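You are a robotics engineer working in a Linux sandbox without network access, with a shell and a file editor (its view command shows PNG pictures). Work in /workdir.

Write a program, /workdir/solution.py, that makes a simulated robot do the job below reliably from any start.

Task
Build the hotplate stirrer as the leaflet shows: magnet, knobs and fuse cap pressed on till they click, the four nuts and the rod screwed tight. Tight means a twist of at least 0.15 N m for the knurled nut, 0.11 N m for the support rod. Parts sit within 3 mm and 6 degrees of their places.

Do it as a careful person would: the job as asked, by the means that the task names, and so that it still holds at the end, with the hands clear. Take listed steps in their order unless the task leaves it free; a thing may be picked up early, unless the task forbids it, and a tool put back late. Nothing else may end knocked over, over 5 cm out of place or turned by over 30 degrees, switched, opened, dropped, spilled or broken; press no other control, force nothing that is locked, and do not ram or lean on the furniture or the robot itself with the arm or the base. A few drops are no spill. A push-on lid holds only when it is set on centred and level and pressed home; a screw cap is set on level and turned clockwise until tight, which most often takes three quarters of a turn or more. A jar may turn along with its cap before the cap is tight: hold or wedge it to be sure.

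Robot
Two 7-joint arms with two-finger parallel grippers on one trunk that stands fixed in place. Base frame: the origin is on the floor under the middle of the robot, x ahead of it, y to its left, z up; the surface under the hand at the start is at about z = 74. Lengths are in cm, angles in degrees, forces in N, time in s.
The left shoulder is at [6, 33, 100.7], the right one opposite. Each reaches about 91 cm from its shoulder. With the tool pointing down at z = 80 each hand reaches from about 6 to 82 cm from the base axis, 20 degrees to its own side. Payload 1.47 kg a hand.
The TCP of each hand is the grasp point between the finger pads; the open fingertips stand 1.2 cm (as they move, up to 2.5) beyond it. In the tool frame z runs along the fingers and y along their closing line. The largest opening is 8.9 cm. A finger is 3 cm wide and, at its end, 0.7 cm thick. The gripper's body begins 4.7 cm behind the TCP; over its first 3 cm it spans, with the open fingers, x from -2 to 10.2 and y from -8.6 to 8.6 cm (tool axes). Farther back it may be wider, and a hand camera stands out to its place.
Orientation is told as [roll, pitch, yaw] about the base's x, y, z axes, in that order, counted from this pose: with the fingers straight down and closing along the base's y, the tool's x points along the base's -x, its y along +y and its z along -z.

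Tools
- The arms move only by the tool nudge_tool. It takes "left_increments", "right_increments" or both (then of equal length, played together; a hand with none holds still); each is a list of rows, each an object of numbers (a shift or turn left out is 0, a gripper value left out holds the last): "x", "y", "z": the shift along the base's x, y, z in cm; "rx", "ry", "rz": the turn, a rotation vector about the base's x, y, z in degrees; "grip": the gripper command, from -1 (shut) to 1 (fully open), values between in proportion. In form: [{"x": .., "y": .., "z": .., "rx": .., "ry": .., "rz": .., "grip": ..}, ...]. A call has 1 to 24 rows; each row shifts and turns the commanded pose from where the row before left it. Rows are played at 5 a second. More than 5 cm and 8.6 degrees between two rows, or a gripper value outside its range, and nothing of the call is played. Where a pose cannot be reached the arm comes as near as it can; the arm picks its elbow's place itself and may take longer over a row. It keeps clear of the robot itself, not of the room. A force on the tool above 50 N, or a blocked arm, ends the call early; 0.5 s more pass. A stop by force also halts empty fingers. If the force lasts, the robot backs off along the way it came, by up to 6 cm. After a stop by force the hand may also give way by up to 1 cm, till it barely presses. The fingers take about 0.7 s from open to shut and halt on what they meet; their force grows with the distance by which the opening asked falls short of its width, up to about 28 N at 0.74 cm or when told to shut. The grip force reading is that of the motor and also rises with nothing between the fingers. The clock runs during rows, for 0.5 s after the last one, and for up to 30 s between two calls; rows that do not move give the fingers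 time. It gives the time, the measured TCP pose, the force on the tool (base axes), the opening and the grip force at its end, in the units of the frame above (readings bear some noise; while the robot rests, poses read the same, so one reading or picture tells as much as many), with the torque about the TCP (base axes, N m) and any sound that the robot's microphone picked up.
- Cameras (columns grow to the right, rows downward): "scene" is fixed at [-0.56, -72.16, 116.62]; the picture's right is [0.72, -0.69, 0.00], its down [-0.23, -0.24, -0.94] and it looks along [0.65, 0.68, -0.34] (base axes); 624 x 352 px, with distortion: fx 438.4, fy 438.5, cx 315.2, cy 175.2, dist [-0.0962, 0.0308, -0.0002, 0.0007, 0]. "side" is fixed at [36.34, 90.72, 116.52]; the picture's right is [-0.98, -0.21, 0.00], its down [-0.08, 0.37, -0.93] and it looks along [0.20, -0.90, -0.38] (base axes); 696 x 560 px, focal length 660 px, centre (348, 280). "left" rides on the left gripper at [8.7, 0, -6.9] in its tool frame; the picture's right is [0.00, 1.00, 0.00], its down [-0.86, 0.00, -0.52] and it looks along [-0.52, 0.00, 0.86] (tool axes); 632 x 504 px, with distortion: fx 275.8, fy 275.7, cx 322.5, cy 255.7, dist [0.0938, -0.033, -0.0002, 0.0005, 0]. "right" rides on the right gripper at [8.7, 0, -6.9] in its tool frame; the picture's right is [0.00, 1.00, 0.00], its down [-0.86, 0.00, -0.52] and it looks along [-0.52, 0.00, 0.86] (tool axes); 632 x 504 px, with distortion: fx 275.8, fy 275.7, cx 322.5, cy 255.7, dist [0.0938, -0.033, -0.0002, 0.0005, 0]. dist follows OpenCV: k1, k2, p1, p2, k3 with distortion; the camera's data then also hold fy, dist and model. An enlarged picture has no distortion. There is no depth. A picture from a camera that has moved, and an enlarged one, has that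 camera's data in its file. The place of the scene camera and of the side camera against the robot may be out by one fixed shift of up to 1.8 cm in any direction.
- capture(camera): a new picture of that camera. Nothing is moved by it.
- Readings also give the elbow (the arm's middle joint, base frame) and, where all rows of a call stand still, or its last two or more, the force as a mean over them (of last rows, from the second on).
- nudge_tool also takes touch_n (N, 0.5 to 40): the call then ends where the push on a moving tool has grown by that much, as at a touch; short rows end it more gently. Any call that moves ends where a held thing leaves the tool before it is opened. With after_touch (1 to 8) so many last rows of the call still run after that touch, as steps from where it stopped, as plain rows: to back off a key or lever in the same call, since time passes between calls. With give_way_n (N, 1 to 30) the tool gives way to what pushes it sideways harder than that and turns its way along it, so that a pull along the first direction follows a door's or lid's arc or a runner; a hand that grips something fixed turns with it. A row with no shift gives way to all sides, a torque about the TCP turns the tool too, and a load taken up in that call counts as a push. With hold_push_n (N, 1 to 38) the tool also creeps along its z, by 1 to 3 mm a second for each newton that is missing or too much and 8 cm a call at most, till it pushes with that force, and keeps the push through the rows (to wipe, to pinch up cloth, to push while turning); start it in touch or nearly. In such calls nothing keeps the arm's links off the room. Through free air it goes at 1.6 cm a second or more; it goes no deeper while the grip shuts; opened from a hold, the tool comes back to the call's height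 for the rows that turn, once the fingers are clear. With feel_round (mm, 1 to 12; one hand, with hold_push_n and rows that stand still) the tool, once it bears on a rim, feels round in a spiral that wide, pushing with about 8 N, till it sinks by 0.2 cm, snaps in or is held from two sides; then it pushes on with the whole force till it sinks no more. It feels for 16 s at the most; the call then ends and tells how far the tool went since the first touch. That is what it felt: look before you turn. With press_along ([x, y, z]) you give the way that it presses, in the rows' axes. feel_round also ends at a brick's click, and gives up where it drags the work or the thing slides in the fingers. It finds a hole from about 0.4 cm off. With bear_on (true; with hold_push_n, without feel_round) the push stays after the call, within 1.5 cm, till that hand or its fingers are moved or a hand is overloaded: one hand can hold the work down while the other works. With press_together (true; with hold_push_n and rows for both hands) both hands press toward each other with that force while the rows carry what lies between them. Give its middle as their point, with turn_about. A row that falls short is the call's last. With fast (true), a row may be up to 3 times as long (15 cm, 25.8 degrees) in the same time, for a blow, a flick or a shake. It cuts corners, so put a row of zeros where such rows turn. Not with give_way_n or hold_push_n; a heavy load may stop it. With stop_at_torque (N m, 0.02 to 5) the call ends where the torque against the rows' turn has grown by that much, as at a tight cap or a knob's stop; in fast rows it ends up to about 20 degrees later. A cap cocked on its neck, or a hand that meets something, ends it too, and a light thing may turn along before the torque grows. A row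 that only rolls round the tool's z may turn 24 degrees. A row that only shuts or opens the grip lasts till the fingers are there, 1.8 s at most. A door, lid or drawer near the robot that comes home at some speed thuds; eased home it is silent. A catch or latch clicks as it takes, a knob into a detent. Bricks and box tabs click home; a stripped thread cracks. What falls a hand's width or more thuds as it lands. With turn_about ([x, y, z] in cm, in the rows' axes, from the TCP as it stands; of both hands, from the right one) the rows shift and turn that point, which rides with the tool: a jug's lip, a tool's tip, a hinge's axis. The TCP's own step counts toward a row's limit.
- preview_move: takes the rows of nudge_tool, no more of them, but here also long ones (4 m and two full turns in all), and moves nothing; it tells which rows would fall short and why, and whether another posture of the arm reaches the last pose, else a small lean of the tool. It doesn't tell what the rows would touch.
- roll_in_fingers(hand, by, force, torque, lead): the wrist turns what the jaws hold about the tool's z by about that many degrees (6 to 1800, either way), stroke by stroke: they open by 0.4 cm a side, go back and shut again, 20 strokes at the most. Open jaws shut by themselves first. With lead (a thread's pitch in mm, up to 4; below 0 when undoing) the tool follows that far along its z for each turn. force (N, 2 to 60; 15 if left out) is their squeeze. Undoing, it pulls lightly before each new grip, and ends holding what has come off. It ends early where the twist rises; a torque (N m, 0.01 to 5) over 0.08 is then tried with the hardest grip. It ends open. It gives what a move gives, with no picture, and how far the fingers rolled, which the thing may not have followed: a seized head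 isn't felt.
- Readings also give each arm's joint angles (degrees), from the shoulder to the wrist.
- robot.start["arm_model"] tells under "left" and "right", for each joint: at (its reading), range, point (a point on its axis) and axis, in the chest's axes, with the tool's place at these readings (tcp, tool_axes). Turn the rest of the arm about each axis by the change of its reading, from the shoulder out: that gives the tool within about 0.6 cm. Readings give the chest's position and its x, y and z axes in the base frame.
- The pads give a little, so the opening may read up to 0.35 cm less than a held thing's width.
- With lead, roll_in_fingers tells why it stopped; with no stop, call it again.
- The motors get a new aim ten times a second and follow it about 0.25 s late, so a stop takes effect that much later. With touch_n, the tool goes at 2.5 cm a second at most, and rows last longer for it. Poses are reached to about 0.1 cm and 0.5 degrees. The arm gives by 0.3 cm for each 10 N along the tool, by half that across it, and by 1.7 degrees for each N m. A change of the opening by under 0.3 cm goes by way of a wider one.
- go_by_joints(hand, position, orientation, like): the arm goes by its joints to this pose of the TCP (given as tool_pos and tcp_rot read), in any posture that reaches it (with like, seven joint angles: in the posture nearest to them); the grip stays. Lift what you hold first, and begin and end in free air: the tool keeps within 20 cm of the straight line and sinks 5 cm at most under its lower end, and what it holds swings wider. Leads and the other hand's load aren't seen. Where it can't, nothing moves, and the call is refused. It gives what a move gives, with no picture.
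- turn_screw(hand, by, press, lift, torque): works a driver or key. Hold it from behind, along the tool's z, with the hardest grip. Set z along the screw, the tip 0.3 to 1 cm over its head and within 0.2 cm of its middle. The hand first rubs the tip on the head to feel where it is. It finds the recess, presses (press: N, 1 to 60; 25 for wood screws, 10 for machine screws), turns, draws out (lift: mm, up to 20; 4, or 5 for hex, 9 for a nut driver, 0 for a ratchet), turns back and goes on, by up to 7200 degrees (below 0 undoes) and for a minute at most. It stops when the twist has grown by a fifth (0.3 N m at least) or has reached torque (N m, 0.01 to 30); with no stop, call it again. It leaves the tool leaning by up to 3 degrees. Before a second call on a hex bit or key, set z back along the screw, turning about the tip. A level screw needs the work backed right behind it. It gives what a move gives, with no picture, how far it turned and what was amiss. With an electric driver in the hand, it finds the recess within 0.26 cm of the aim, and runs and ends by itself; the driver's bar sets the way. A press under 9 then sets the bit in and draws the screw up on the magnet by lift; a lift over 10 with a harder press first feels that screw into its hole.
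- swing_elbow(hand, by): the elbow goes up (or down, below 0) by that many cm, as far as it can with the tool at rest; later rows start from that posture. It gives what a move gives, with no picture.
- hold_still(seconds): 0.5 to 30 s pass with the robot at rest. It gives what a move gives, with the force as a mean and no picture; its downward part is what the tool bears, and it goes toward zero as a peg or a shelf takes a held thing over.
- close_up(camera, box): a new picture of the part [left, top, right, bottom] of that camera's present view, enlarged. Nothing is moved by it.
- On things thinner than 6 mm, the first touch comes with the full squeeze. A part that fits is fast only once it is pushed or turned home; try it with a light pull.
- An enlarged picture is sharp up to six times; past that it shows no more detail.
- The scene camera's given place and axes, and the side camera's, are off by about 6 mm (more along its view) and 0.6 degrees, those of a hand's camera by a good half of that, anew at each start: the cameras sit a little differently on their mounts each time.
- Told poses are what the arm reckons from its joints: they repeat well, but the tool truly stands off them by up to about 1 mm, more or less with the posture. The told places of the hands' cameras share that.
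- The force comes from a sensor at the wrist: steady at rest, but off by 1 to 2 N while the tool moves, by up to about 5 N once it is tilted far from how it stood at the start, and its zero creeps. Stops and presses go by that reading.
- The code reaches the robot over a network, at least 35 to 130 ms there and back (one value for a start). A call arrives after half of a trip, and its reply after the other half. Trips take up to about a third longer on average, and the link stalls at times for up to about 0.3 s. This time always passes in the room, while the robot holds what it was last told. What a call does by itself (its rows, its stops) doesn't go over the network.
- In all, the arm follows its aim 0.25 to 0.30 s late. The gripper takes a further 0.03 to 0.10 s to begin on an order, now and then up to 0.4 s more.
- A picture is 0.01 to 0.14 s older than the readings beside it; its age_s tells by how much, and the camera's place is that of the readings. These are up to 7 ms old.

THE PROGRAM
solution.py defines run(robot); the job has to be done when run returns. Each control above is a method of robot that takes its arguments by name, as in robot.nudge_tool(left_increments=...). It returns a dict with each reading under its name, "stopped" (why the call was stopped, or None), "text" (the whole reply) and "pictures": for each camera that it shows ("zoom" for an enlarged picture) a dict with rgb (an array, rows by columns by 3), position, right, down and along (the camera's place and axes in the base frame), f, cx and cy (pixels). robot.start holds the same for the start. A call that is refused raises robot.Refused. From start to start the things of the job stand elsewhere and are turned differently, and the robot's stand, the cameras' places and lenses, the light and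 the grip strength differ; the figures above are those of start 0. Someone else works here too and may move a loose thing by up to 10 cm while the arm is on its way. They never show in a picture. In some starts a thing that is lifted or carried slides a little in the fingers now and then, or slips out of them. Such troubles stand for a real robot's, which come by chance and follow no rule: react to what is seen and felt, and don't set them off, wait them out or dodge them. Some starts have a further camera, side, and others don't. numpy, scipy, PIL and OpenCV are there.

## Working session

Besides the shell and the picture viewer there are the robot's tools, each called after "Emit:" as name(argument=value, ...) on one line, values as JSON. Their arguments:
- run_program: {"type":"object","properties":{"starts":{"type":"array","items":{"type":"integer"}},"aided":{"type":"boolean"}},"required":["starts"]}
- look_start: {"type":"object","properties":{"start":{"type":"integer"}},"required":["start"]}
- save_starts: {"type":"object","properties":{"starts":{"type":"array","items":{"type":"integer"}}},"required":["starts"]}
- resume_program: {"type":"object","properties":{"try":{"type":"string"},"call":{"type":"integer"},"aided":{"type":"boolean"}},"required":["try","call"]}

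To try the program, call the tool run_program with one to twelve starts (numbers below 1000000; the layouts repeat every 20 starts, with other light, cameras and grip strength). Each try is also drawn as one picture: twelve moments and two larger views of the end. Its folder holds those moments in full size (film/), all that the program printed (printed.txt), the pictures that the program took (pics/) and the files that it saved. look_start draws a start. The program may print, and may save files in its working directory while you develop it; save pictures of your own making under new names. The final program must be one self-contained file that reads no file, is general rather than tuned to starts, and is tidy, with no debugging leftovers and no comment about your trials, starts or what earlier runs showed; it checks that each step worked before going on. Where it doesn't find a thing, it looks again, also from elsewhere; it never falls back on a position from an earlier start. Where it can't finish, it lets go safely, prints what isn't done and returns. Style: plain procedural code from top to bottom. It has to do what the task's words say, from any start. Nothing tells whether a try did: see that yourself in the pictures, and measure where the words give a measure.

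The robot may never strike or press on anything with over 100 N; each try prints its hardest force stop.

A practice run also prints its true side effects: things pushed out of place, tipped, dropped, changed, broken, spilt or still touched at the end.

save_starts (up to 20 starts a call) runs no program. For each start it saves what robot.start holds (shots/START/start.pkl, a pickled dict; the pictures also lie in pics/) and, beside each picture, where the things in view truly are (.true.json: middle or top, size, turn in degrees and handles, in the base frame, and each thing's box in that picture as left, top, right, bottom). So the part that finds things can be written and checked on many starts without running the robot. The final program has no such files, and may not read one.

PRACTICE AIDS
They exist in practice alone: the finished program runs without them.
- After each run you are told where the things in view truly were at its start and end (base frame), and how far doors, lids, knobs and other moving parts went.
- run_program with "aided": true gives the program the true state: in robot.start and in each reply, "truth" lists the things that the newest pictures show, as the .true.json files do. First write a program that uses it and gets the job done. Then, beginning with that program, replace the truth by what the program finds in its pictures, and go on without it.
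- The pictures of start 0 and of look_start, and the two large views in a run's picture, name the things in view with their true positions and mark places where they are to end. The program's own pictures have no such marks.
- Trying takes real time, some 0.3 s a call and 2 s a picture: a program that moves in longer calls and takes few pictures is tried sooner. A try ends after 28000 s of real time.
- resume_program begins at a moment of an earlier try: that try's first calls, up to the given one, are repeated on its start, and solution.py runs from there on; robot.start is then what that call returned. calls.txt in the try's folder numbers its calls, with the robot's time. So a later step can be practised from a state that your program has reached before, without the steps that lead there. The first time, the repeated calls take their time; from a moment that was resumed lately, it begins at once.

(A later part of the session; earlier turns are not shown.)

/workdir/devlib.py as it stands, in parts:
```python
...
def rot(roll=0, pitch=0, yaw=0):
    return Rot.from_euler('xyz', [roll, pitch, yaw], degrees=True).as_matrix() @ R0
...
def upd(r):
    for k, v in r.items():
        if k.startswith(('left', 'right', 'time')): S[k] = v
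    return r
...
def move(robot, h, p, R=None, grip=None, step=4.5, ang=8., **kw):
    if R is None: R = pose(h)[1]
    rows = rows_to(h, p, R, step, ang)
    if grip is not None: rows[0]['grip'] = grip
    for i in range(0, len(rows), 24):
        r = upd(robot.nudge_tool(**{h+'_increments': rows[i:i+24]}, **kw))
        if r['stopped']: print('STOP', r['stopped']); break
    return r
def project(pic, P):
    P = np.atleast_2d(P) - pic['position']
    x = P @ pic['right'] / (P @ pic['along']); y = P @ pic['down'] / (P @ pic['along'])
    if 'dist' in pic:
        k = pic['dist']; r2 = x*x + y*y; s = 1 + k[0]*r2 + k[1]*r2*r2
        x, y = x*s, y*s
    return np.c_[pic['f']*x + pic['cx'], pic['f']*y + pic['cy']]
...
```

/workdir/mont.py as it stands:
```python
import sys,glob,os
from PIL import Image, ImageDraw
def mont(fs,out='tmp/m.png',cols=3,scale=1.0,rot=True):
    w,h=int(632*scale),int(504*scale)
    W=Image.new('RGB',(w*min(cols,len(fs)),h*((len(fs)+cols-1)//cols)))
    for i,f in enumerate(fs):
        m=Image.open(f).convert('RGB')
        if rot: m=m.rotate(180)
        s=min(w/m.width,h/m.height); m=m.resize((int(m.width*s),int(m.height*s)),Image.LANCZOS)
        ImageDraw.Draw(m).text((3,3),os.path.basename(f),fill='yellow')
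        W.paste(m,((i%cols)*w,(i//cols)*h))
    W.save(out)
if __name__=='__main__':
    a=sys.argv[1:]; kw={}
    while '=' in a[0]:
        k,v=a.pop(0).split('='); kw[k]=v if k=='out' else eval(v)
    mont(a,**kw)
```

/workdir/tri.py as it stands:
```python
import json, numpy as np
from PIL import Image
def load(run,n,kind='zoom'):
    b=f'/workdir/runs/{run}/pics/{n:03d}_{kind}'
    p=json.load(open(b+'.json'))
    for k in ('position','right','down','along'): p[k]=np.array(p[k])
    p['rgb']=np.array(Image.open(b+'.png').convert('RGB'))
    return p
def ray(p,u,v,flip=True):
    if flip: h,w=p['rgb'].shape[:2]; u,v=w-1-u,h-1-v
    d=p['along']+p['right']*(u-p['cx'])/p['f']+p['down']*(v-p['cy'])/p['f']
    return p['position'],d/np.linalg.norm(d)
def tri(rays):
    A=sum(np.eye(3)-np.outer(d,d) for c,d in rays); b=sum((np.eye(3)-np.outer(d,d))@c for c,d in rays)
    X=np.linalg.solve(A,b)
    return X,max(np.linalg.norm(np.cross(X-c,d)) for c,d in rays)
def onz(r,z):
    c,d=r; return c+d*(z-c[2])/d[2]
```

View /workdir/tmp/m.png

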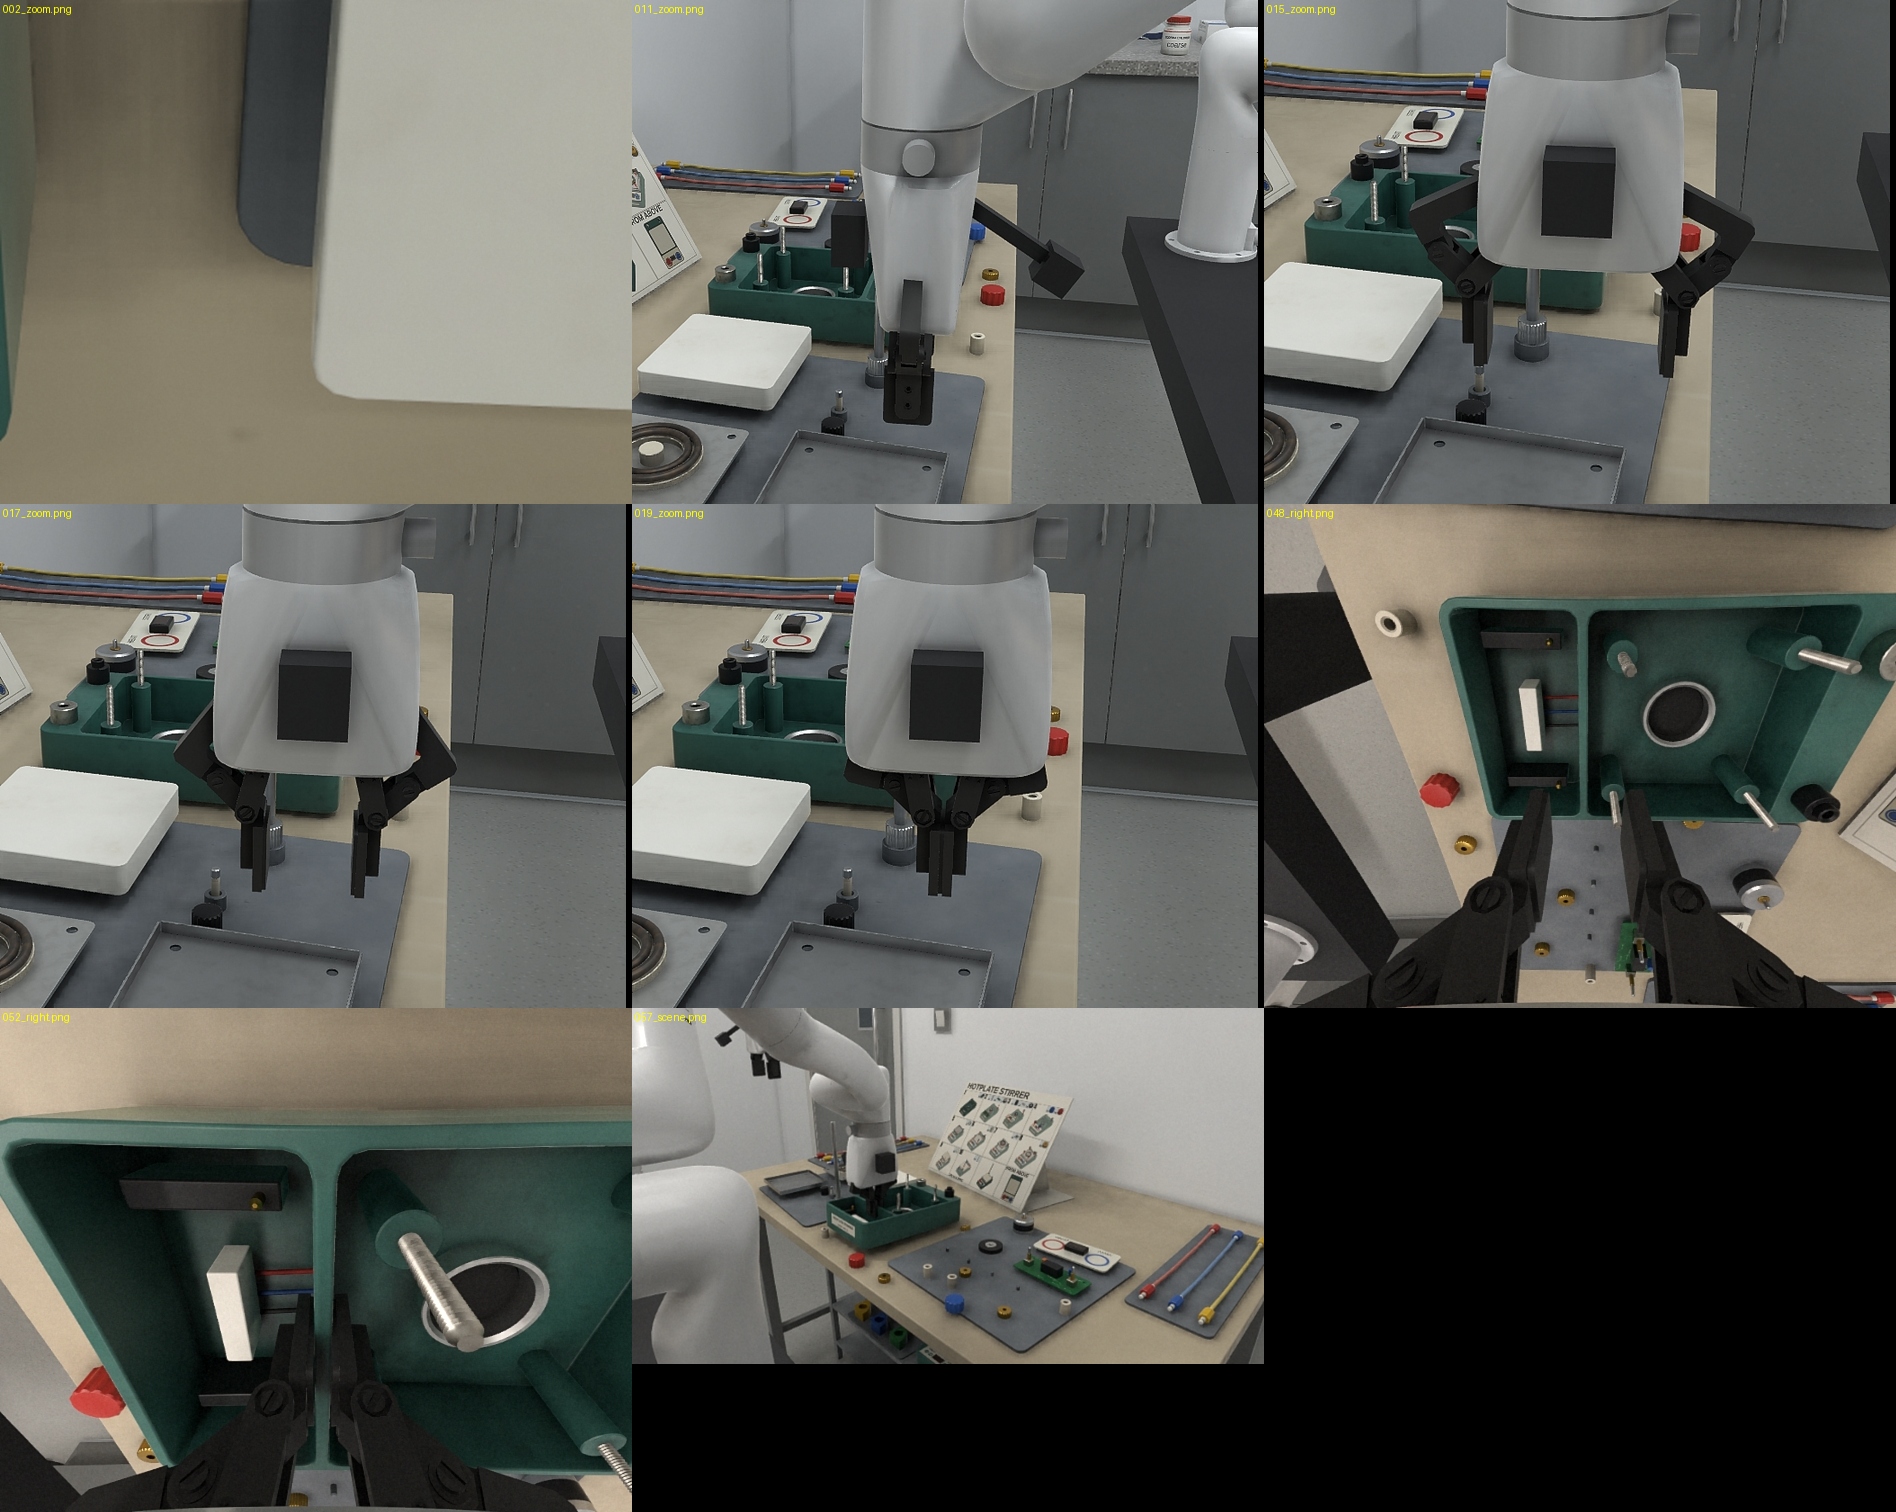

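```bash
cd /workdir; R=runs/005_start0; grep -E "^right_(tool|ft|torque|tcp)" $R/printed.txt | tail -16 | head -8; grep -E "^left_(tool|tcp)" $R/printed.txt | head -4; python3 -c "
from tri import *
np.set_printoptions(precision=2,suppress=True)
R='005_start0'
def ony(r,y):
    c,d=r; return c+d*(y-c[1])/d[1]
a=load(R,11)
print('side view, plane y=40 (x, z rel TCP)')
for n,p,y in [('tipL',(884,422),45),('tipR',(933,422),45),('padtop',(884,368),45),('body bot L',(884,333),44),('body bot R',(953,333),44),('body topL',(866,172),44),('body topR',(978,175),44),('cam',(1062,298),41),('cam',(1084,270),41),('cam',(1052,240),41),('cam',(1029,278),41),('brk',(975,203),40),('box',(833,267),41.5),('box',(864,208),41.5),('wristL',(862,100),40),('wristR',(984,125),40)]:
    print(n,(ony(ray(a,p[0]-632,p[1],False),y)-[42,40,88])[[0,2]])
for k,off,pts in [(15,(1264,0),[(1475,366),(1487,366),(1464,341),(1410,208),(1422,255),(1457,295),(1478,262),(1660,375),(1674,375),(1688,355),(1754,232),(1740,275),(1700,303),(1684,262),(1490,70),(1680,75),(1507,60),(1667,60),(1700,35)]),(17,(0,504),[(252,890),(265,890),(241,867),(175,757),(214,765),(352,896),(366,896),(379,875),(456,767),(416,765),(230,812),(395,820)]),(19,(632,504),[(929,894),(951,894),(917,872),(965,872),(845,778),(1047,785),(905,820),(982,820)])]:
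    a=load(R,k); print(k,[tuple((ony(ray(a,p[0]-off[0],p[1]-off[1],False),41.0)-[42,40,88])[[0,2]].round(1).tolist()) for p in pts])
"

```

```text
right_tool_pos: [47.71, 1.82, 79.88]
right_tcp_rot: [0.6, 0.0, -90.1]
right_ft_force: [11.2, 0.2, 0.0]
right_torque: [0.03, 0.04, 0.08]
right_tool_pos: [46.98, 1.9, 80.8]
right_tcp_rot: [-1.1, -0.4, -90.3]
right_ft_force: [-0.5, -1.7, -14.1]
right_torque: [0.09, 0.64, -0.22]
left_tool_pos: [41.99, 39.94, 88.04]
left_tcp_rot: [0.0, 0.0, 4.8]
left_tool_pos: [42.06, 40.06, 88.05]
left_tcp_rot: [0.2, -0.1, 95.1]
side view, plane y=40 (x, z rel TCP)
tipL [2.67 2.81]
tipR [-0.14  3.14]
padtop [2.71 6.22]
body bot L [2.92 7.9 ]
body bot R [-0.94  8.26]
body topL [ 3.99 17.02]
body topR [-1.87 17.16]
cam [-6.67  9.66]
cam [-7.72 11.41]
cam [-5.85 13.02]
cam [-4.77 10.71]
brk [-1.46 14.58]
box [ 6.44 10.69]
box [ 4.61 14.34]
wristL [ 5.06 20.08]
wristR [-1.73 18.97]
15 [(6.1, 1.5), (5.6, 1.5), (6.7, 2.7), (9.1, 9.1), (8.6, 6.9), (7.0, 5.0), (6.0, 6.8), (-2.4, 2.0), (-3.1, 2.0), (-3.6, 3.1), (-6.0, 9.2), (-5.6, 7.2), (-4.0, 5.7), (-3.2, 7.6), (5.4, 15.6), (-2.6, 15.8), (4.7, 16.1), (-2.0, 16.4), (-3.3, 17.5)]
17 [(4.2, 0.6), (3.6, 0.7), (4.7, 1.8), (7.8, 7.0), (6.0, 6.8), (-0.5, 0.9), (-1.1, 0.9), (-1.7, 2.1), (-4.7, 7.7), (-3.0, 7.6), (5.2, 4.5), (-2.3, 4.9)]
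19 [(2.1, 0.7), (1.0, 0.8), (2.6, 1.8), (0.4, 2.0), (6.0, 6.2), (-3.0, 6.7), (3.2, 4.3), (-0.3, 4.7)]
```

```bash
cd /workdir
cat devlib.py > solution.py; cat >> solution.py <<'EOF'
def show(tag,h,r):
    print(tag, r.get('time_s'), round(time.time()-T0), r[h+'_tool_pos'], r[h+'_tcp_rot'], 'F', r.get(h+'_mean force',r[h+'_ft_force']), r[h+'_torque'], 'w', r[h+'_width'], r[h+'_finger_force'], r[h+'_joint angles'], r['stopped'] or '', [l for l in r['text'].split('\n') if not l.startswith(('left','right','time','chest','stopped'))])
def find(r,n): return [t for t in r['truth'] if t['name']==n]
def side(th,hd):
    h=np.array([np.cos(np.radians(hd)),np.sin(np.radians(hd)),0]); t=np.radians(th)
    z=h*np.cos(t)-np.array([0,0,np.sin(t)]); x=np.array([h[1],-h[0],0])
    return np.c_[x,np.cross(z,x),z],h
def run(robot):
    global T0; T0=time.time()
    upd(robot.start); h='left'
    sc=robot.start['pictures']['side']
    def sz(P,s):
        u=project(sc,P)[0]; r=robot.close_up(camera='side',box=[int(u[0]-s*1.24),max(0,int(u[1]-s)),int(u[0]+s*1.24),min(560,int(u[1]+s))])
        print([(t['name'],t['centre'],t['yaw'],t['tilt']) for t in r['truth'] if t['name'] in('heat shield','white top plate')])
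    move(robot,'right',[40,-30,110],rot())
    s=find(robot.start,'heat shield')[0]; a=np.radians(s['yaw']+90); c=np.array(s['centre'])
    left=np.array([-np.sin(a),np.cos(a),0])
    g=c+left*6.55; R=rot(0,0,s['yaw']+90)
    print(robot.preview_move(left_increments=[{'x':70}])['text'])
    print(robot.preview_move(left_increments=[{'x':10,'rz':40}])['text'])
    move(robot,h,[g[0],g[1],110],R,grip=-0.6)
    move(robot,h,[g[0],g[1],82],R)
    r=move(robot,h,[g[0],g[1],78.95],R,step=0.5,touch_n=4); show('down',h,r)
    r=upd(robot.nudge_tool(left_increments=[{'grip':-1}])); show('grip',h,r)
    r=upd(robot.nudge_tool(left_increments=[{'z':0.5}]*8+[{}]*3)); show('lift',h,r)
    sz(c,90); robot.close_up(camera=h,box=[0,0,632,504])
    show('hold',h,upd(robot.hold_still(seconds=5))); sz(c,90)
    move(robot,h,[g[0],g[1],100],R,step=3)
    move(robot,h,[58.05,8.6,100],rot(),step=3)
    r=move(robot,h,[58.05,8.6,87.5],rot(),step=2); show('hover',h,r)
    sz([58,2,84],70); robot.close_up(camera=h,box=[0,0,632,504])
    r=move(robot,h,[58.05,8.6,82],rot(),step=0.3,touch_n=4); show('set',h,r)
    sz([58,2,84],70)
    r=upd(robot.nudge_tool(left_increments=[{'grip':-0.7},{},{'z':3},{'z':4},{'z':4},{'z':4},{'z':4}])); show('rel',h,r)
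    sz([58,2,84],70)
    s=find(robot.start,'white top plate')[0]; c=np.array(s['centre'])
    R,hd=side(26,s['yaw']+45)
    corner=c-hd*9.2
    w=3.6
    tip=corner+hd*1.7+[0,0,-0.1]
    tcp=tip-R[:,2]*2.45
    move(robot,h,[45,38,103],rot(0,0,42),grip=w/4.44-1)
    r=move(robot,h,tcp-hd*4+[0,0,10],R); show('pre',h,r)
    r=move(robot,h,tcp-hd*4,R,step=0.5,touch_n=5); show('pre2',h,r)
    sz(corner,80); robot.close_up(camera=h,box=[0,0,632,504])
    r=move(robot,h,tcp,R,step=0.3,touch_n=3); show('in',h,r)
    sz(corner,60)
    R2,_=side(12,s['yaw']+45)
    tip2=corner+hd*2.0+[0,0,2.6]
    r=move(robot,h,tip2-R2[:,2]*2.45,R2,step=0.3,ang=1.5); show('tilt',h,r)
    sz(corner,60)
    r=upd(robot.nudge_tool(left_increments=[{'grip':-0.3},{'grip':-0.4},{'grip':-0.5},{'grip':-1},{},{}])); show('grip',h,r)
    sz(corner,60)
    R3,_=side(0,s['yaw']+45)
    r=move(robot,h,tip2-R3[:,2]*2.45+[0,0,7],R3,step=0.7); show('lift',h,r)
    show('hold',h,upd(robot.hold_still(seconds=3)))
    sz(corner+[3,-3,6],80); robot.close_up(camera=h,box=[0,0,632,504])
    R4,_=side(-35,s['yaw']+45)
    r=move(robot,h,tip2-R4[:,2]*2.45+[0,0,26],R4,step=1.5); show('up',h,r)
    robot.capture(camera='scene'); robot.capture(camera='side')
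    P=tip2+[0,0,26]+R4[:,2]*7
    u=project(robot.start['pictures']['scene'],P)[0]; robot.close_up(camera='scene',box=[int(u[0]-70),max(0,int(u[1]-40)),int(u[0]+70),int(u[1]+40)])
    sz(P,90)
    show('hold',h,upd(robot.hold_still(seconds=3)))
EOF
```

```text
(no output)
```

Emit:
run_program(starts=[0,20], aided=true)

```text
start 0: the program ran to its end; ended at 60 s after 42 calls; force stops 0; side effects: none; picture: runs/006_start0/film.png
truly, at the start (base frame, cm): hotplate housing middle [55.9, 2.0, 78.7], turned -90.0 degrees; stirrer motor middle [70.4, -19.1, 76.6], turned -58.0 degrees; circuit board middle [58.5, -34.5, 77.3], turned -92.0 degrees; control panel middle [68.8, -33.1, 76.1], turned -86.0 degrees; fuse middle [50.0, 26.1, 76.2], turned -93.0 degrees; heat shield middle [46.2, 39.3, 76.7], turned -93.0 degrees; ceramic spacer middle [38.1, 8.0, 75.0], turned 150.0 degrees; ceramic spacer middle [51.7, -41.8, 75.6], turned 55.0 degrees; ceramic spacer middle [44.2, -24.5, 75.6], turned 11.0 degrees; ceramic spacer middle [43.4, -19.2, 75.6], turned 102.0 degrees; heater plate middle [63.2, 38.4, 76.9], turned -93.0 degrees; white top plate middle [62.2, 21.4, 77.4], turned -93.0 degrees; ring magnet middle [59.1, -19.9, 75.1], turned 150.0 degrees; red knob middle [36.9, -6.4, 74.9], turned 82.0 degrees; blue knob middle [40.2, -29.3, 75.5], turned 4.0 degrees; fuse cap middle [49.8, 29.8, 75.6], turned 34.0 degrees
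truly, at the end (base frame, cm): hotplate housing middle [55.9, 2.0, 78.7], turned -90.0 degrees; stirrer motor middle [70.4, -19.1, 76.6], turned -58.0 degrees; circuit board middle [58.5, -34.5, 77.3], turned -92.0 degrees; control panel middle [68.8, -33.1, 76.1], turned -86.0 degrees; fuse middle [50.0, 26.1, 76.2], turned -93.0 degrees; heat shield middle [58.1, 2.0, 80.3], turned -90.0 degrees; ceramic spacer middle [38.1, 8.0, 75.0], turned 150.0 degrees; ceramic spacer middle [51.7, -41.8, 75.6], turned 55.0 degrees; ceramic spacer middle [44.2, -24.5, 75.6], turned 11.0 degrees; ceramic spacer middle [43.4, -19.2, 75.6], turned 102.0 degrees; heater plate middle [63.2, 38.3, 76.9], turned -93.0 degrees; white top plate middle [63.7, 20.0, 77.4], turned -92.0 degrees; ring magnet middle [59.1, -19.9, 75.1], turned 150.0 degrees; red knob middle [36.9, -6.4, 74.9], turned 82.0 degrees; blue knob middle [40.2, -29.3, 75.5], turned 4.0 degrees; fuse cap middle [49.8, 29.8, 75.6], turned 34.0 degrees
d; the commanded pose now lies on the row's line, as far along as the tool got
in 43.2 109 [53.14, 31.44, 80.26] [-64.1, -0.2, 41.7] F [1.3, 1.6, 2.4] [0.13, 0.2, -0.25] w 3.61 0.0 [81.9, -81.3, -118.8, 142.5, -61.9, 2.5, -137.4] stopped in row 3 (left hand): the force on the tool changed by as much as was asked; the commanded pose now lies on the row's line, as far along as the tool got []
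[('heat shield', [58.1, 2.0, 80.3], -90.0, 0), ('white top plate', [62.2, 21.4, 77.4], -93.0, 0)]
STOP stopped in row 14 (left hand): the arm was blocked (hand on something outside); the commanded pose is now the measured one
tilt 46.8 119 [55.64, 28.61, 80.48] [-77.2, 0.3, 42.2] F [0.3, 1.0, -0.4] [0.03, 0.14, -0.17] w 3.61 0.9 [81.8, -100.7, -120.6, 137.8, -63.1, 2.5, -147.5] stopped in row 14 (left hand): the arm was blocked (hand on something outside); the commanded pose is now the measured one ['the left forearm leant on something, up to 22 N', 'stops so far: 1']
[('heat shield', [58.1, 2.0, 80.3], -90.0, 0), ('white top plate', [63.2, 20.3, 77.4], -93.0, 0)]
grip 49.1 127 [55.6, 28.59, 80.46] [-77.2, 0.4, 42.1] F [0.89, 1.2, 0.56] [0.07, 0.18, -0.24] w 0.37 25.2 [81.8, -100.7, -120.7, 137.9, -63.1, 2.5, -147.4]  ['stops so far: 1']
[('heat shield', [58.1, 2.0, 80.3], -90.0, 0), ('white top plate', [63.3, 20.1, 77.8], -92.0, 8)]
STOP stopped in row 6 (left hand): the held thing left the tool; the commanded pose is now the measured one
lift 50.8 134 [55.71, 28.56, 83.29] [-82.7, 0.1, 42.1] F [1.2, 1.2, 1.6] [0.13, 0.22, -0.29] w 0.0 22.6 [77.6, -107.2, -118.6, 139.1, -61.9, 6.2, -151.4] stopped in row 6 (left hand): the held thing left the tool; the commanded pose is now the measured one ['the left forearm leant on something, up to 6 N', 'stops so far: 1']
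hold 54.4 140 [55.72, 28.56, 83.28] [-82.6, 0.1, 42.2] F [1.1, 1.2, 0.78] [0.08, 0.17, -0.28] w 0.0 22.3 [77.6, -107.1, -118.6, 139.1, -61.9, 6.1, -151.3]  ['stops so far: 1']
[('heat shield', [58.1, 2.0, 80.3], -90.0, 0), ('white top plate', [63.7, 20.0, 77.4], -92.0, 0)]
up 56.5 147 [55.76, 28.47, 92.06] [-98.6, 0.1, 42.1] F [0.7, 1.3, 1.2] [0.16, 0.16, -0.23] w 0.0 22.7 [73.6, -115.4, -111.7, 144.9, -35.3, 7.0, -175.2]  ['stops so far: 1']
[('heat shield', [58.1, 2.0, 80.3], -90.0, 0), ('white top plate', [63.7, 20.0, 77.4], -92.0, 0)]
hold 60.3 157 [55.76, 28.47, 92.05] [-98.6, 0.2, 42.1] F [1.11, 1.35, 1.12] [0.15, 0.16, -0.28] w 0.0 22.2 [73.6, -115.4, -111.7, 144.8, -35.3, 7.0, -175.2]  ['stops so far: 1']

start 20: the program crashed; ended at 11 s after 9 calls; force stops 0; side effects: hp shield is still touched; picture: runs/006_start20/film.png
truly, at the start (base frame, cm): hotplate housing middle [55.9, 2.0, 78.7], turned -90.0 degrees; stirrer motor middle [70.4, -19.1, 76.6], turned -58.0 degrees; circuit board middle [58.5, -34.5, 77.3], turned -92.0 degrees; control panel middle [68.8, -33.1, 76.1], turned -86.0 degrees; fuse middle [50.0, 26.1, 76.2], turned -93.0 degrees; heat shield middle [46.2, 39.3, 76.7], turned -93.0 degrees; ceramic spacer middle [38.1, 8.0, 75.0], turned 150.0 degrees; ceramic spacer middle [51.7, -41.8, 75.6], turned 55.0 degrees; ceramic spacer middle [44.2, -24.5, 75.6], turned 11.0 degrees; ceramic spacer middle [43.4, -19.2, 75.6], turned 102.0 degrees; heater plate middle [63.2, 38.4, 76.9], turned -93.0 degrees; white top plate middle [62.2, 21.4, 77.4], turned -93.0 degrees; ring magnet middle [59.1, -19.9, 75.1], turned 150.0 degrees; red knob middle [36.9, -6.4, 74.9], turned 82.0 degrees; blue knob middle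 [40.2, -29.3, 75.5], turned 4.0 degrees; fuse cap middle [49.8, 29.8, 75.6], turned 34.0 degrees
truly, at the end (base frame, cm): hotplate housing middle [55.9, 2.0, 78.7], turned -90.0 degrees; stirrer motor middle [70.4, -19.1, 76.6], turned -58.0 degrees; circuit board middle [58.5, -34.5, 77.3], turned -92.0 degrees; control panel middle [68.8, -33.1, 76.1], turned -86.0 degrees; fuse middle [50.0, 26.1, 76.2], turned -93.0 degrees; heat shield middle [46.2, 39.5, 80.3], turned -93.0 degrees; ceramic spacer middle [38.1, 8.0, 75.0], turned 150.0 degrees; ceramic spacer middle [51.7, -41.8, 75.6], turned 55.0 degrees; ceramic spacer middle [44.2, -24.5, 75.6], turned 11.0 degrees; ceramic spacer middle [43.4, -19.2, 75.6], turned 102.0 degrees; heater plate middle [63.2, 38.4, 76.9], turned -93.0 degrees; white top plate middle [62.2, 21.4, 77.4], turned -93.0 degrees; ring magnet middle [59.1, -19.9, 75.1], turned 150.0 degrees; red knob middle [36.9, -6.4, 74.9], turned 82.0 degrees; blue knob middle [40.2, -29.3, 75.5], turned 4.0 degrees; fuse cap middle [49.8, 29.8, 75.6], turned 34.0 degrees
left hand would fall short: row 1 (row 1: the arm is stretched; short by 42.6 cm and 0.0 degrees; no clear posture reaches the last pose from here)
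every row is in reach
down 7.3 12 [46.57, 45.87, 78.94] [0.2, 0.0, -3.0] F [-0.1, 0.0, -0.1] [0.01, -0.01, 0.0] w 1.77 0.0 [84.2, -51.7, -99.0, 132.7, -64.5, 59.4, -156.4]  []
grip 8.3 15 [46.56, 45.87, 78.93] [0.2, 0.0, -3.0] F [0.14, -0.19, -0.23] [0.01, 0.03, 0.02] w 0.16 21.0 [84.2, -51.7, -99.0, 132.6, -64.5, 59.4, -156.4]  []
lift 11.1 22 [46.56, 45.92, 82.89] [0.3, 0.0, -3.0] F [0.08, -0.11, -0.99] [0.07, 0.0, 0.0] w 0.16 21.4 [80.2, -50.0, -91.8, 132.1, -59.3, 63.5, -158.7]  []
Traceback (most recent call last):
  File "solution.py", line 71, in run
    sz(c,90); robot.close_up(camera=h,box=[0,0,632,504])
    ~~^^^^^^
  File "solution.py", line 58, in sz
    u=project(sc,P)[0]; r=robot.close_up(camera='side',box=[int(u[0]-s*1.24),max(0,int(u[1]-s)),int(u[0]+s*1.24),min(560,int(u[1]+s))])
                          ~~~~~~~~~~~~~~^^^^^^^^^^^^^^^^^^^^^^^^^^^^^^^^^^^^^^^^^^^^^^^^^^^^^^^^^^^^^^^^^^^^^^^^^^^^^^^^^^^^^^^^^^^^^^^
Refused: -47 is not a number from 0 to 696
```

```bash
cd /workdir; R=runs/006_start0; head -16 $R/printed.txt | cut -c1-330 | tail -12;  F=($(ls $R/pics/*zoom.png)); python3 mont.py rot=False cols=4 scale=0.75 ${F[@]:0:12}; ls -la --time-style=full-iso runs/006_start0/printed.txt runs/006_start20/printed.txt runs/006_start20/pics/000_left.png runs/006_start0/pics/000_left.png
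```

```text
lift 11.3 24 [46.49, 45.94, 82.94] [0.2, 0.3, -2.9] F [0.19, 0.09, -1.33] [0.1, 0.03, -0.01] w 0.16 24.3 [80.2, -50.4, -91.6, 131.9, -59.3, 64.1, -158.7]  []
[('heat shield', [46.3, 39.5, 80.4], -93.0, 3), ('white top plate', [62.2, 21.4, 77.4], -93.0, 0)]
hold 17.2 42 [46.48, 45.93, 82.93] [0.2, 0.3, -2.9] F [0.33, 0.08, -1.46] [0.03, 0.05, 0.0] w 0.16 24.2 [80.2, -50.4, -91.6, 132.0, -59.3, 64.1, -158.7]  []
[('heat shield', [46.3, 39.5, 80.3], -93.0, 3), ('white top plate', [62.2, 21.4, 77.4], -93.0, 0)]
hover 24.5 64 [57.99, 8.51, 87.48] [-0.2, -0.1, -0.4] F [0.2, 0.0, -1.2] [0.06, 0.03, 0.01] w 0.16 24.3 [154.7, -46.2, -113.4, 96.5, -45.2, 68.5, -127.6]  []
[('heat shield', [58.1, 2.0, 84.9], -90.0, 3), ('white top plate', [62.2, 21.4, 77.4], -93.0, 0)]
STOP stopped in row 19 (left hand): the force on the tool changed by as much as was asked; the commanded pose now lies on the row's line, as far along as the tool got
set 29.0 79 [58.0, 8.58, 82.52] [-0.1, 0.0, 0.2] F [0.6, -0.5, 0.2] [0.07, 0.14, -0.01] w 0.16 24.3 [156.6, -49.3, -117.9, 98.6, -48.4, 63.3, -125.5] stopped in row 19 (left hand): the force on the tool changed by as much as was asked; the commanded pose now lies on the row's line, as far along as the tool got []
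[('heat shield', [58.1, 2.0, 80.3], -90.0, 0), ('white top plate', [62.2, 21.4, 77.4], -93.0, 0)]
rel 31.2 85 [58.03, 8.65, 101.6] [0.2, -0.3, 0.2] F [0.5, 0.7, -0.5] [-0.08, 0.05, -0.01] w 1.29 0.1 [155.9, -38.3, -107.7, 82.0, -36.7, 85.5, -132.6]  []
[('heat shield', [58.1, 2.0, 80.3], -90.0, 0), ('white top plate', [62.2, 21.4, 77.4], -93.0, 0)]
pre 37.5 95 [52.96, 31.75, 88.39] [-63.9, 0.3, 41.7] F [1.0, 1.0, 0.7] [-0.02, 0.15, -0.22] w 3.61 0.0 [75.0, -77.5, -104.7, 147.0, -55.6, 10.2, -132.3]  []
-rw-r--r-- 1 agent agent 408955 1970-01-01 00:00:00.000000000 +0000 runs/006_start0/pics/000_left.png
-rw-r--r-- 1 agent agent   5408 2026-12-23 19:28:16.799760643 +0000 runs/006_start0/printed.txt
-rw-r--r-- 1 agent agent 441147 1970-01-01 00:00:00.000000000 +0000 runs/006_start20/pics/000_left.png
-rw-r--r-- 1 agent agent   1544 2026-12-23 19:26:05.989694108 +0000 runs/006_start20/printed.txt
```

View /workdir/tmp/m.png

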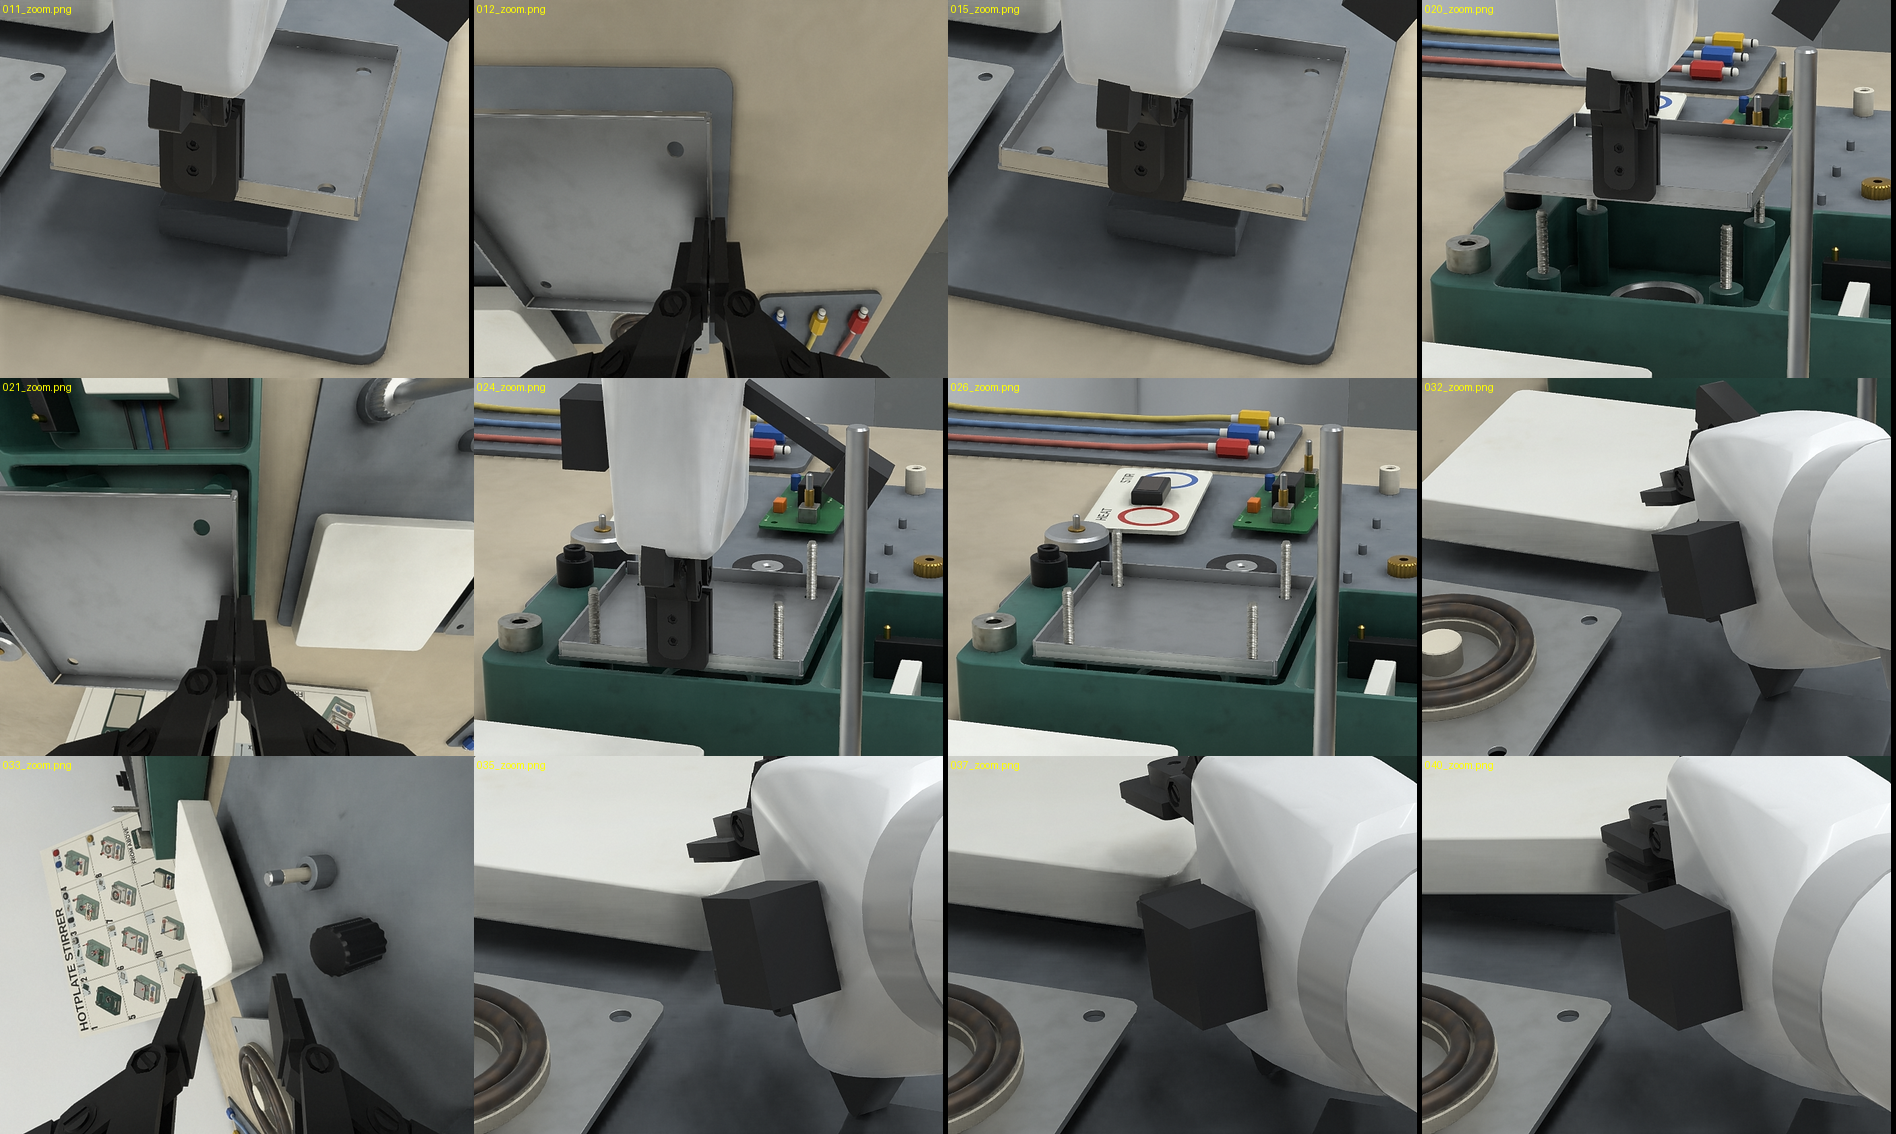

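```bash
cd /workdir; R=runs/006_start0; grep -A1 -E "^pre" $R/printed.txt | cut -c1-420; cat > kin.py <<'EOF'
import numpy as np, pickle
from scipy.spatial.transform import Rotation as Rot
from devlib import rot
s=pickle.load(open('/workdir/shots/0/start.pkl','rb'))
def rod(a,t):
    K=np.array([[0,-a[2],a[1]],[a[2],0,-a[0]],[-a[1],a[0],0]]); return np.eye(3)+np.sin(t)*K+(1-np.cos(t))*K@K
def fk(h,q):
    m=s['arm_model'][h]; R=np.eye(3); t=np.array([0,0,100.7]); P=[];A=[]
    for p,a,d in zip(np.array(m['point']),np.array(m['axis']),np.radians(np.array(q)-m['at'])):
        P.append(R@p+t); A.append(R@a); r=rod(a/np.linalg.norm(a),d); t=t+R@(p-r@p); R=R@r
    return R@m['tcp']+t, R@np.array(m['tool_axes']).T, np.array(P), np.array(A)
if __name__=='__main__':
    np.set_printoptions(precision=1,suppress=True)
    for q in ([81.8, -100.7, -120.6, 137.8, -63.1, 2.5, -147.5],[81.9, -81.3, -118.8, 142.5, -61.9, 2.5, -137.4],[0,0,0,0,0,0,0]):
        p,R,P,A=fk('left',q); print(p,R[:,2]); print(P[2:]); 
    p,R,P,A=fk('left',[0]*7); print(P,A,R); p,R,P,A=fk('right',[0]*7); print(p,P,A,R)
EOF
python3 kin.py
```

```text
pre 37.5 95 [52.96, 31.75, 88.39] [-63.9, 0.3, 41.7] F [1.0, 1.0, 0.7] [-0.02, 0.15, -0.22] w 3.61 0.0 [75.0, -77.5, -104.7, 147.0, -55.6, 10.2, -132.3]  []
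STOP stopped in row 19 (left hand): the force on the tool changed by as much as was asked; the commanded pose now lies on the row's line, as far along as the tool got
pre2 41.9 102 [53.04, 31.58, 80.3] [-64.3, -0.2, 41.7] F [0.4, 0.7, 1.6] [0.03, 0.2, -0.15] w 3.61 0.1 [81.2, -81.8, -118.6, 142.7, -61.8, 3.1, -138.0] stopped in row 19 (left hand): the force on the tool changed by as much as was asked; the commanded pose now lies on the row's line, as far along as the tool got []
[('heat shield', [58.1, 2.0, 80.3], -90.0, 0), ('white top plate', [62.2, 21.4, 77.4], -93.0, 0)]
[55.7 28.7 80.5] [ 0.7 -0.7 -0.2]
[[ 1.9 61.5 95.3]
 [ 6.4 61.7 92.6]
 [34.1 42.9 82. ]
 [34.1 42.9 82. ]
 [45.9 39.5 83.8]]
[53.2 31.5 80.2] [ 0.6 -0.7 -0.4]
[[  1.9  61.7 105.1]
 [  6.4  62.7 102.6]
 [ 32.7  46.   86.4]
 [ 32.7  46.   86.4]
 [ 44.2  41.6  86.8]]
[ -4.1  33.  188.9] [-0. -0.  1.]
[[  6.   33.  130. ]
 [ 11.2  33.  130. ]
 [  3.5  33.  164.2]
 [  3.5  33.  164.2]
 [ -4.1  33.  173.9]]
[[  6.   33.  100.7]
 [  6.   33.  100.7]
 [  6.   33.  130. ]
 [ 11.2  33.  130. ]
 [  3.5  33.  164.2]
 [  3.5  33.  164.2]
 [ -4.1  33.  173.9]] [[ 0.  0. -1.]
 [ 0.  1.  0.]
 [ 0.  0. -1.]
 [ 0.  1.  0.]
 [ 0.  0. -1.]
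 [ 0.  1.  0.]
 [ 0.  0. -1.]] [[-1. -0. -0.]
 [ 0. -1. -0.]
 [-0. -0.  1.]]
[ -4.1 -33.  188.9] [[  6.  -33.  100.7]
 [  6.  -33.  100.7]
 [  6.  -33.  130. ]
 [ 11.3 -33.  130. ]
 [  3.5 -33.  164.2]
 [  3.5 -33.  164.2]
 [ -4.1 -33.  173.9]] [[ 0.  0.  1.]
 [-0.  1.  0.]
 [-0.  0.  1.]
 [-0.  1. -0.]
 [-0.  0.  1.]
 [-0.  1. -0.]
 [-0.  0.  1.]] [[-1.  0. -0.]
 [-0. -1.  0.]
 [-0.  0.  1.]]
```

View /workdir/runs/006_start0/film/09_51s.png

```text
The path /workdir/runs/006_start0/film/09_51s.png does not exist. Please provide a valid path.
```

```bash
cd /workdir; cat >> kin.py <<'EOF'
def ik(h,p,R,q0,up=1.0,n=150):
    q=np.array(q0,float); lim=np.array(s['arm_model'][h]['range'])
    for i in range(n):
        pp,RR,P,A=fk(h,q)
        e=np.r_[(p-pp)/30,Rot.from_matrix(R@RR.T).as_rotvec()]
        J=np.r_[np.cross(A,pp-P).T/30,A.T]
        Ji=J.T@np.linalg.inv(J@J.T+1e-4*np.eye(6))
        g=np.zeros(7); g[:3]=np.cross(A[:3],P[3]-P[:3])[:,2]/30*up
        dq=Ji@e+(np.eye(7)-Ji@J)@g*0.2*(i<n-20)
        q=np.clip(q+np.degrees(dq)*min(1,0.2/np.abs(dq).max()),lim[:,0],lim[:,1])
    return q,np.abs(e).max()
def side(th,hd):
    h=np.array([np.cos(np.radians(hd)),np.sin(np.radians(hd)),0]); t=np.radians(th)
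    z=h*np.cos(t)-np.array([0,0,np.sin(t)]); x=np.array([h[1],-h[0],0])
    return np.c_[x,np.cross(z,x),z],h
EOF
python3 -c "
from kin import *
np.set_printoptions(precision=1,suppress=True)
for c in ([62.2,21.4],[54,16],[74,22],[60,34],[64,10]):
  for th,z in ((31,78.5),(12,80.5)):
    R,h=side(th,-30); p=np.r_[np.array(c)+[-7.5,7],z]
    q,e=ik('left',p,R,s['arm_model']['left']['at']); _,_,P,A=fk('left',q); print(c,th,q,round(e,4),P[3],P[5],A[5])
for c in ([58,2],[50,13],[48,-3],[56,-7]):
    R,h=side(0,-30); p=np.r_[np.array(c)+[-7.5,7],83]
    q,e=ik('left',p,R,s['arm_model']['left']['at']); _,_,P,A=fk('left',q); print(c,q,round(e,4),P[3],P[5],A[5])
"; ls runs/006_start0/film
```

```text
[62.2, 21.4] 31 [ 159.1  -40.7 -174.8  145.   -43.1  -60.5  -97.3] 0.0 [ 27.7  40.8 119.5] [32.5 40.1 84.8] [ 0.4  0.9 -0.1]
[62.2, 21.4] 12 [ 158.8  -54.6 -175.   139.   -45.8  -84.3 -102.8] 0.0 [ 31.3  42.3 113.4] [31.6 39.8 78.4] [ 0.4  0.9 -0.2]
[54, 16] 31 [ 170.9  -40.4 -175.   160.7  -28.8  -75.2 -105. ] 0.0 [ 28.8  36.2 119.6] [23.9 33.8 84.9] [ 0.4  0.9 -0.2]
[54, 16] 12 [ 159.5  -58.6 -166.7  154.2  -38.5  -95.  -119.2] 0.0046 [ 32.3  41.6 111.6] [22.5 32.5 79.1] [ 0.3  0.8 -0.5]
[74, 22] 31 [ 158.3  -48.4 -171.3  119.5  -50.4  -45.9  -83.8] 0.0 [ 29.8  41.6 116.3] [45.2 42.2 84.7] [0.5 0.8 0.1]
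[74, 22] 12 [ 161.7  -59.1 -175.   114.6  -46.5  -70.5  -88.3] 0.0 [ 32.6  41.3 111.3] [44.3 42.1 78.2] [0.5 0.9 0. ]
[60, 34] 31 [ 105.2  -49.4 -147.2  139.   -73.3  -35.9 -101.5] 0.0 [ 15.4  56.5 116.4] [30.1 52.2 84.8] [ 0.4  0.9 -0.2]
[60, 34] 12 [  65.   -93.6 -121.4  148.5  -32.5   -7.7 -175. ] 0.0 [-2.2 61.2 96.1] [27.7 46.6 85. ] [-0.1  0.2 -1. ]
[64, 10] 31 [ 175.   -41.8 -167.   143.2  -19.2  -59.6 -101.1] 0.0 [ 29.3  33.9 119.1] [34.1 28.2 84.8] [ 0.4  0.9 -0.2]
[64, 10] 12 [ 175.   -55.6 -167.9  137.   -24.9  -84.4 -104.4] 0.0 [ 33.1  34.3 113. ] [33.3 28.2 78.4] [ 0.4  0.9 -0.2]
[58, 2] [ 167.   -73.1 -143.1  138.3  -24.9  -95.  -132.9] 0.0356 [ 35.2  36.5 105.2] [26.5 16.9 77.4] [ 0.4  0.6 -0.7]
[50, 13] [ 138.2  -79.3 -150.1  157.9  -52.9  -95.  -150.3] 0.0005 [ 29.9  50.8 101.7] [17.8 26.6 79.2] [ 0.2  0.4 -0.9]
[48, -3] [ 89.8  72.3 -31.8 147.9  41.  -95.  -43.7] 0.0067 [  8.9   3.7 105.4] [21.9 21.1 77.7] [0.3 0.6 0.7]
[56, -7] [ 56.6  61.7 -12.7 130.8  20.3 -95.  -75.4] 0.0351 [ 22.5  10.1 110.1] [28.1 14.  75.6] [0.5 0.8 0.3]
00_0s.png
01_5s.png
02_11s.png
03_17s.png
04_22s.png
05_29s.png
06_34s.png
07_42s.png
08_49s.png
09_54s.png
10_57s.png
11_60s.png
```

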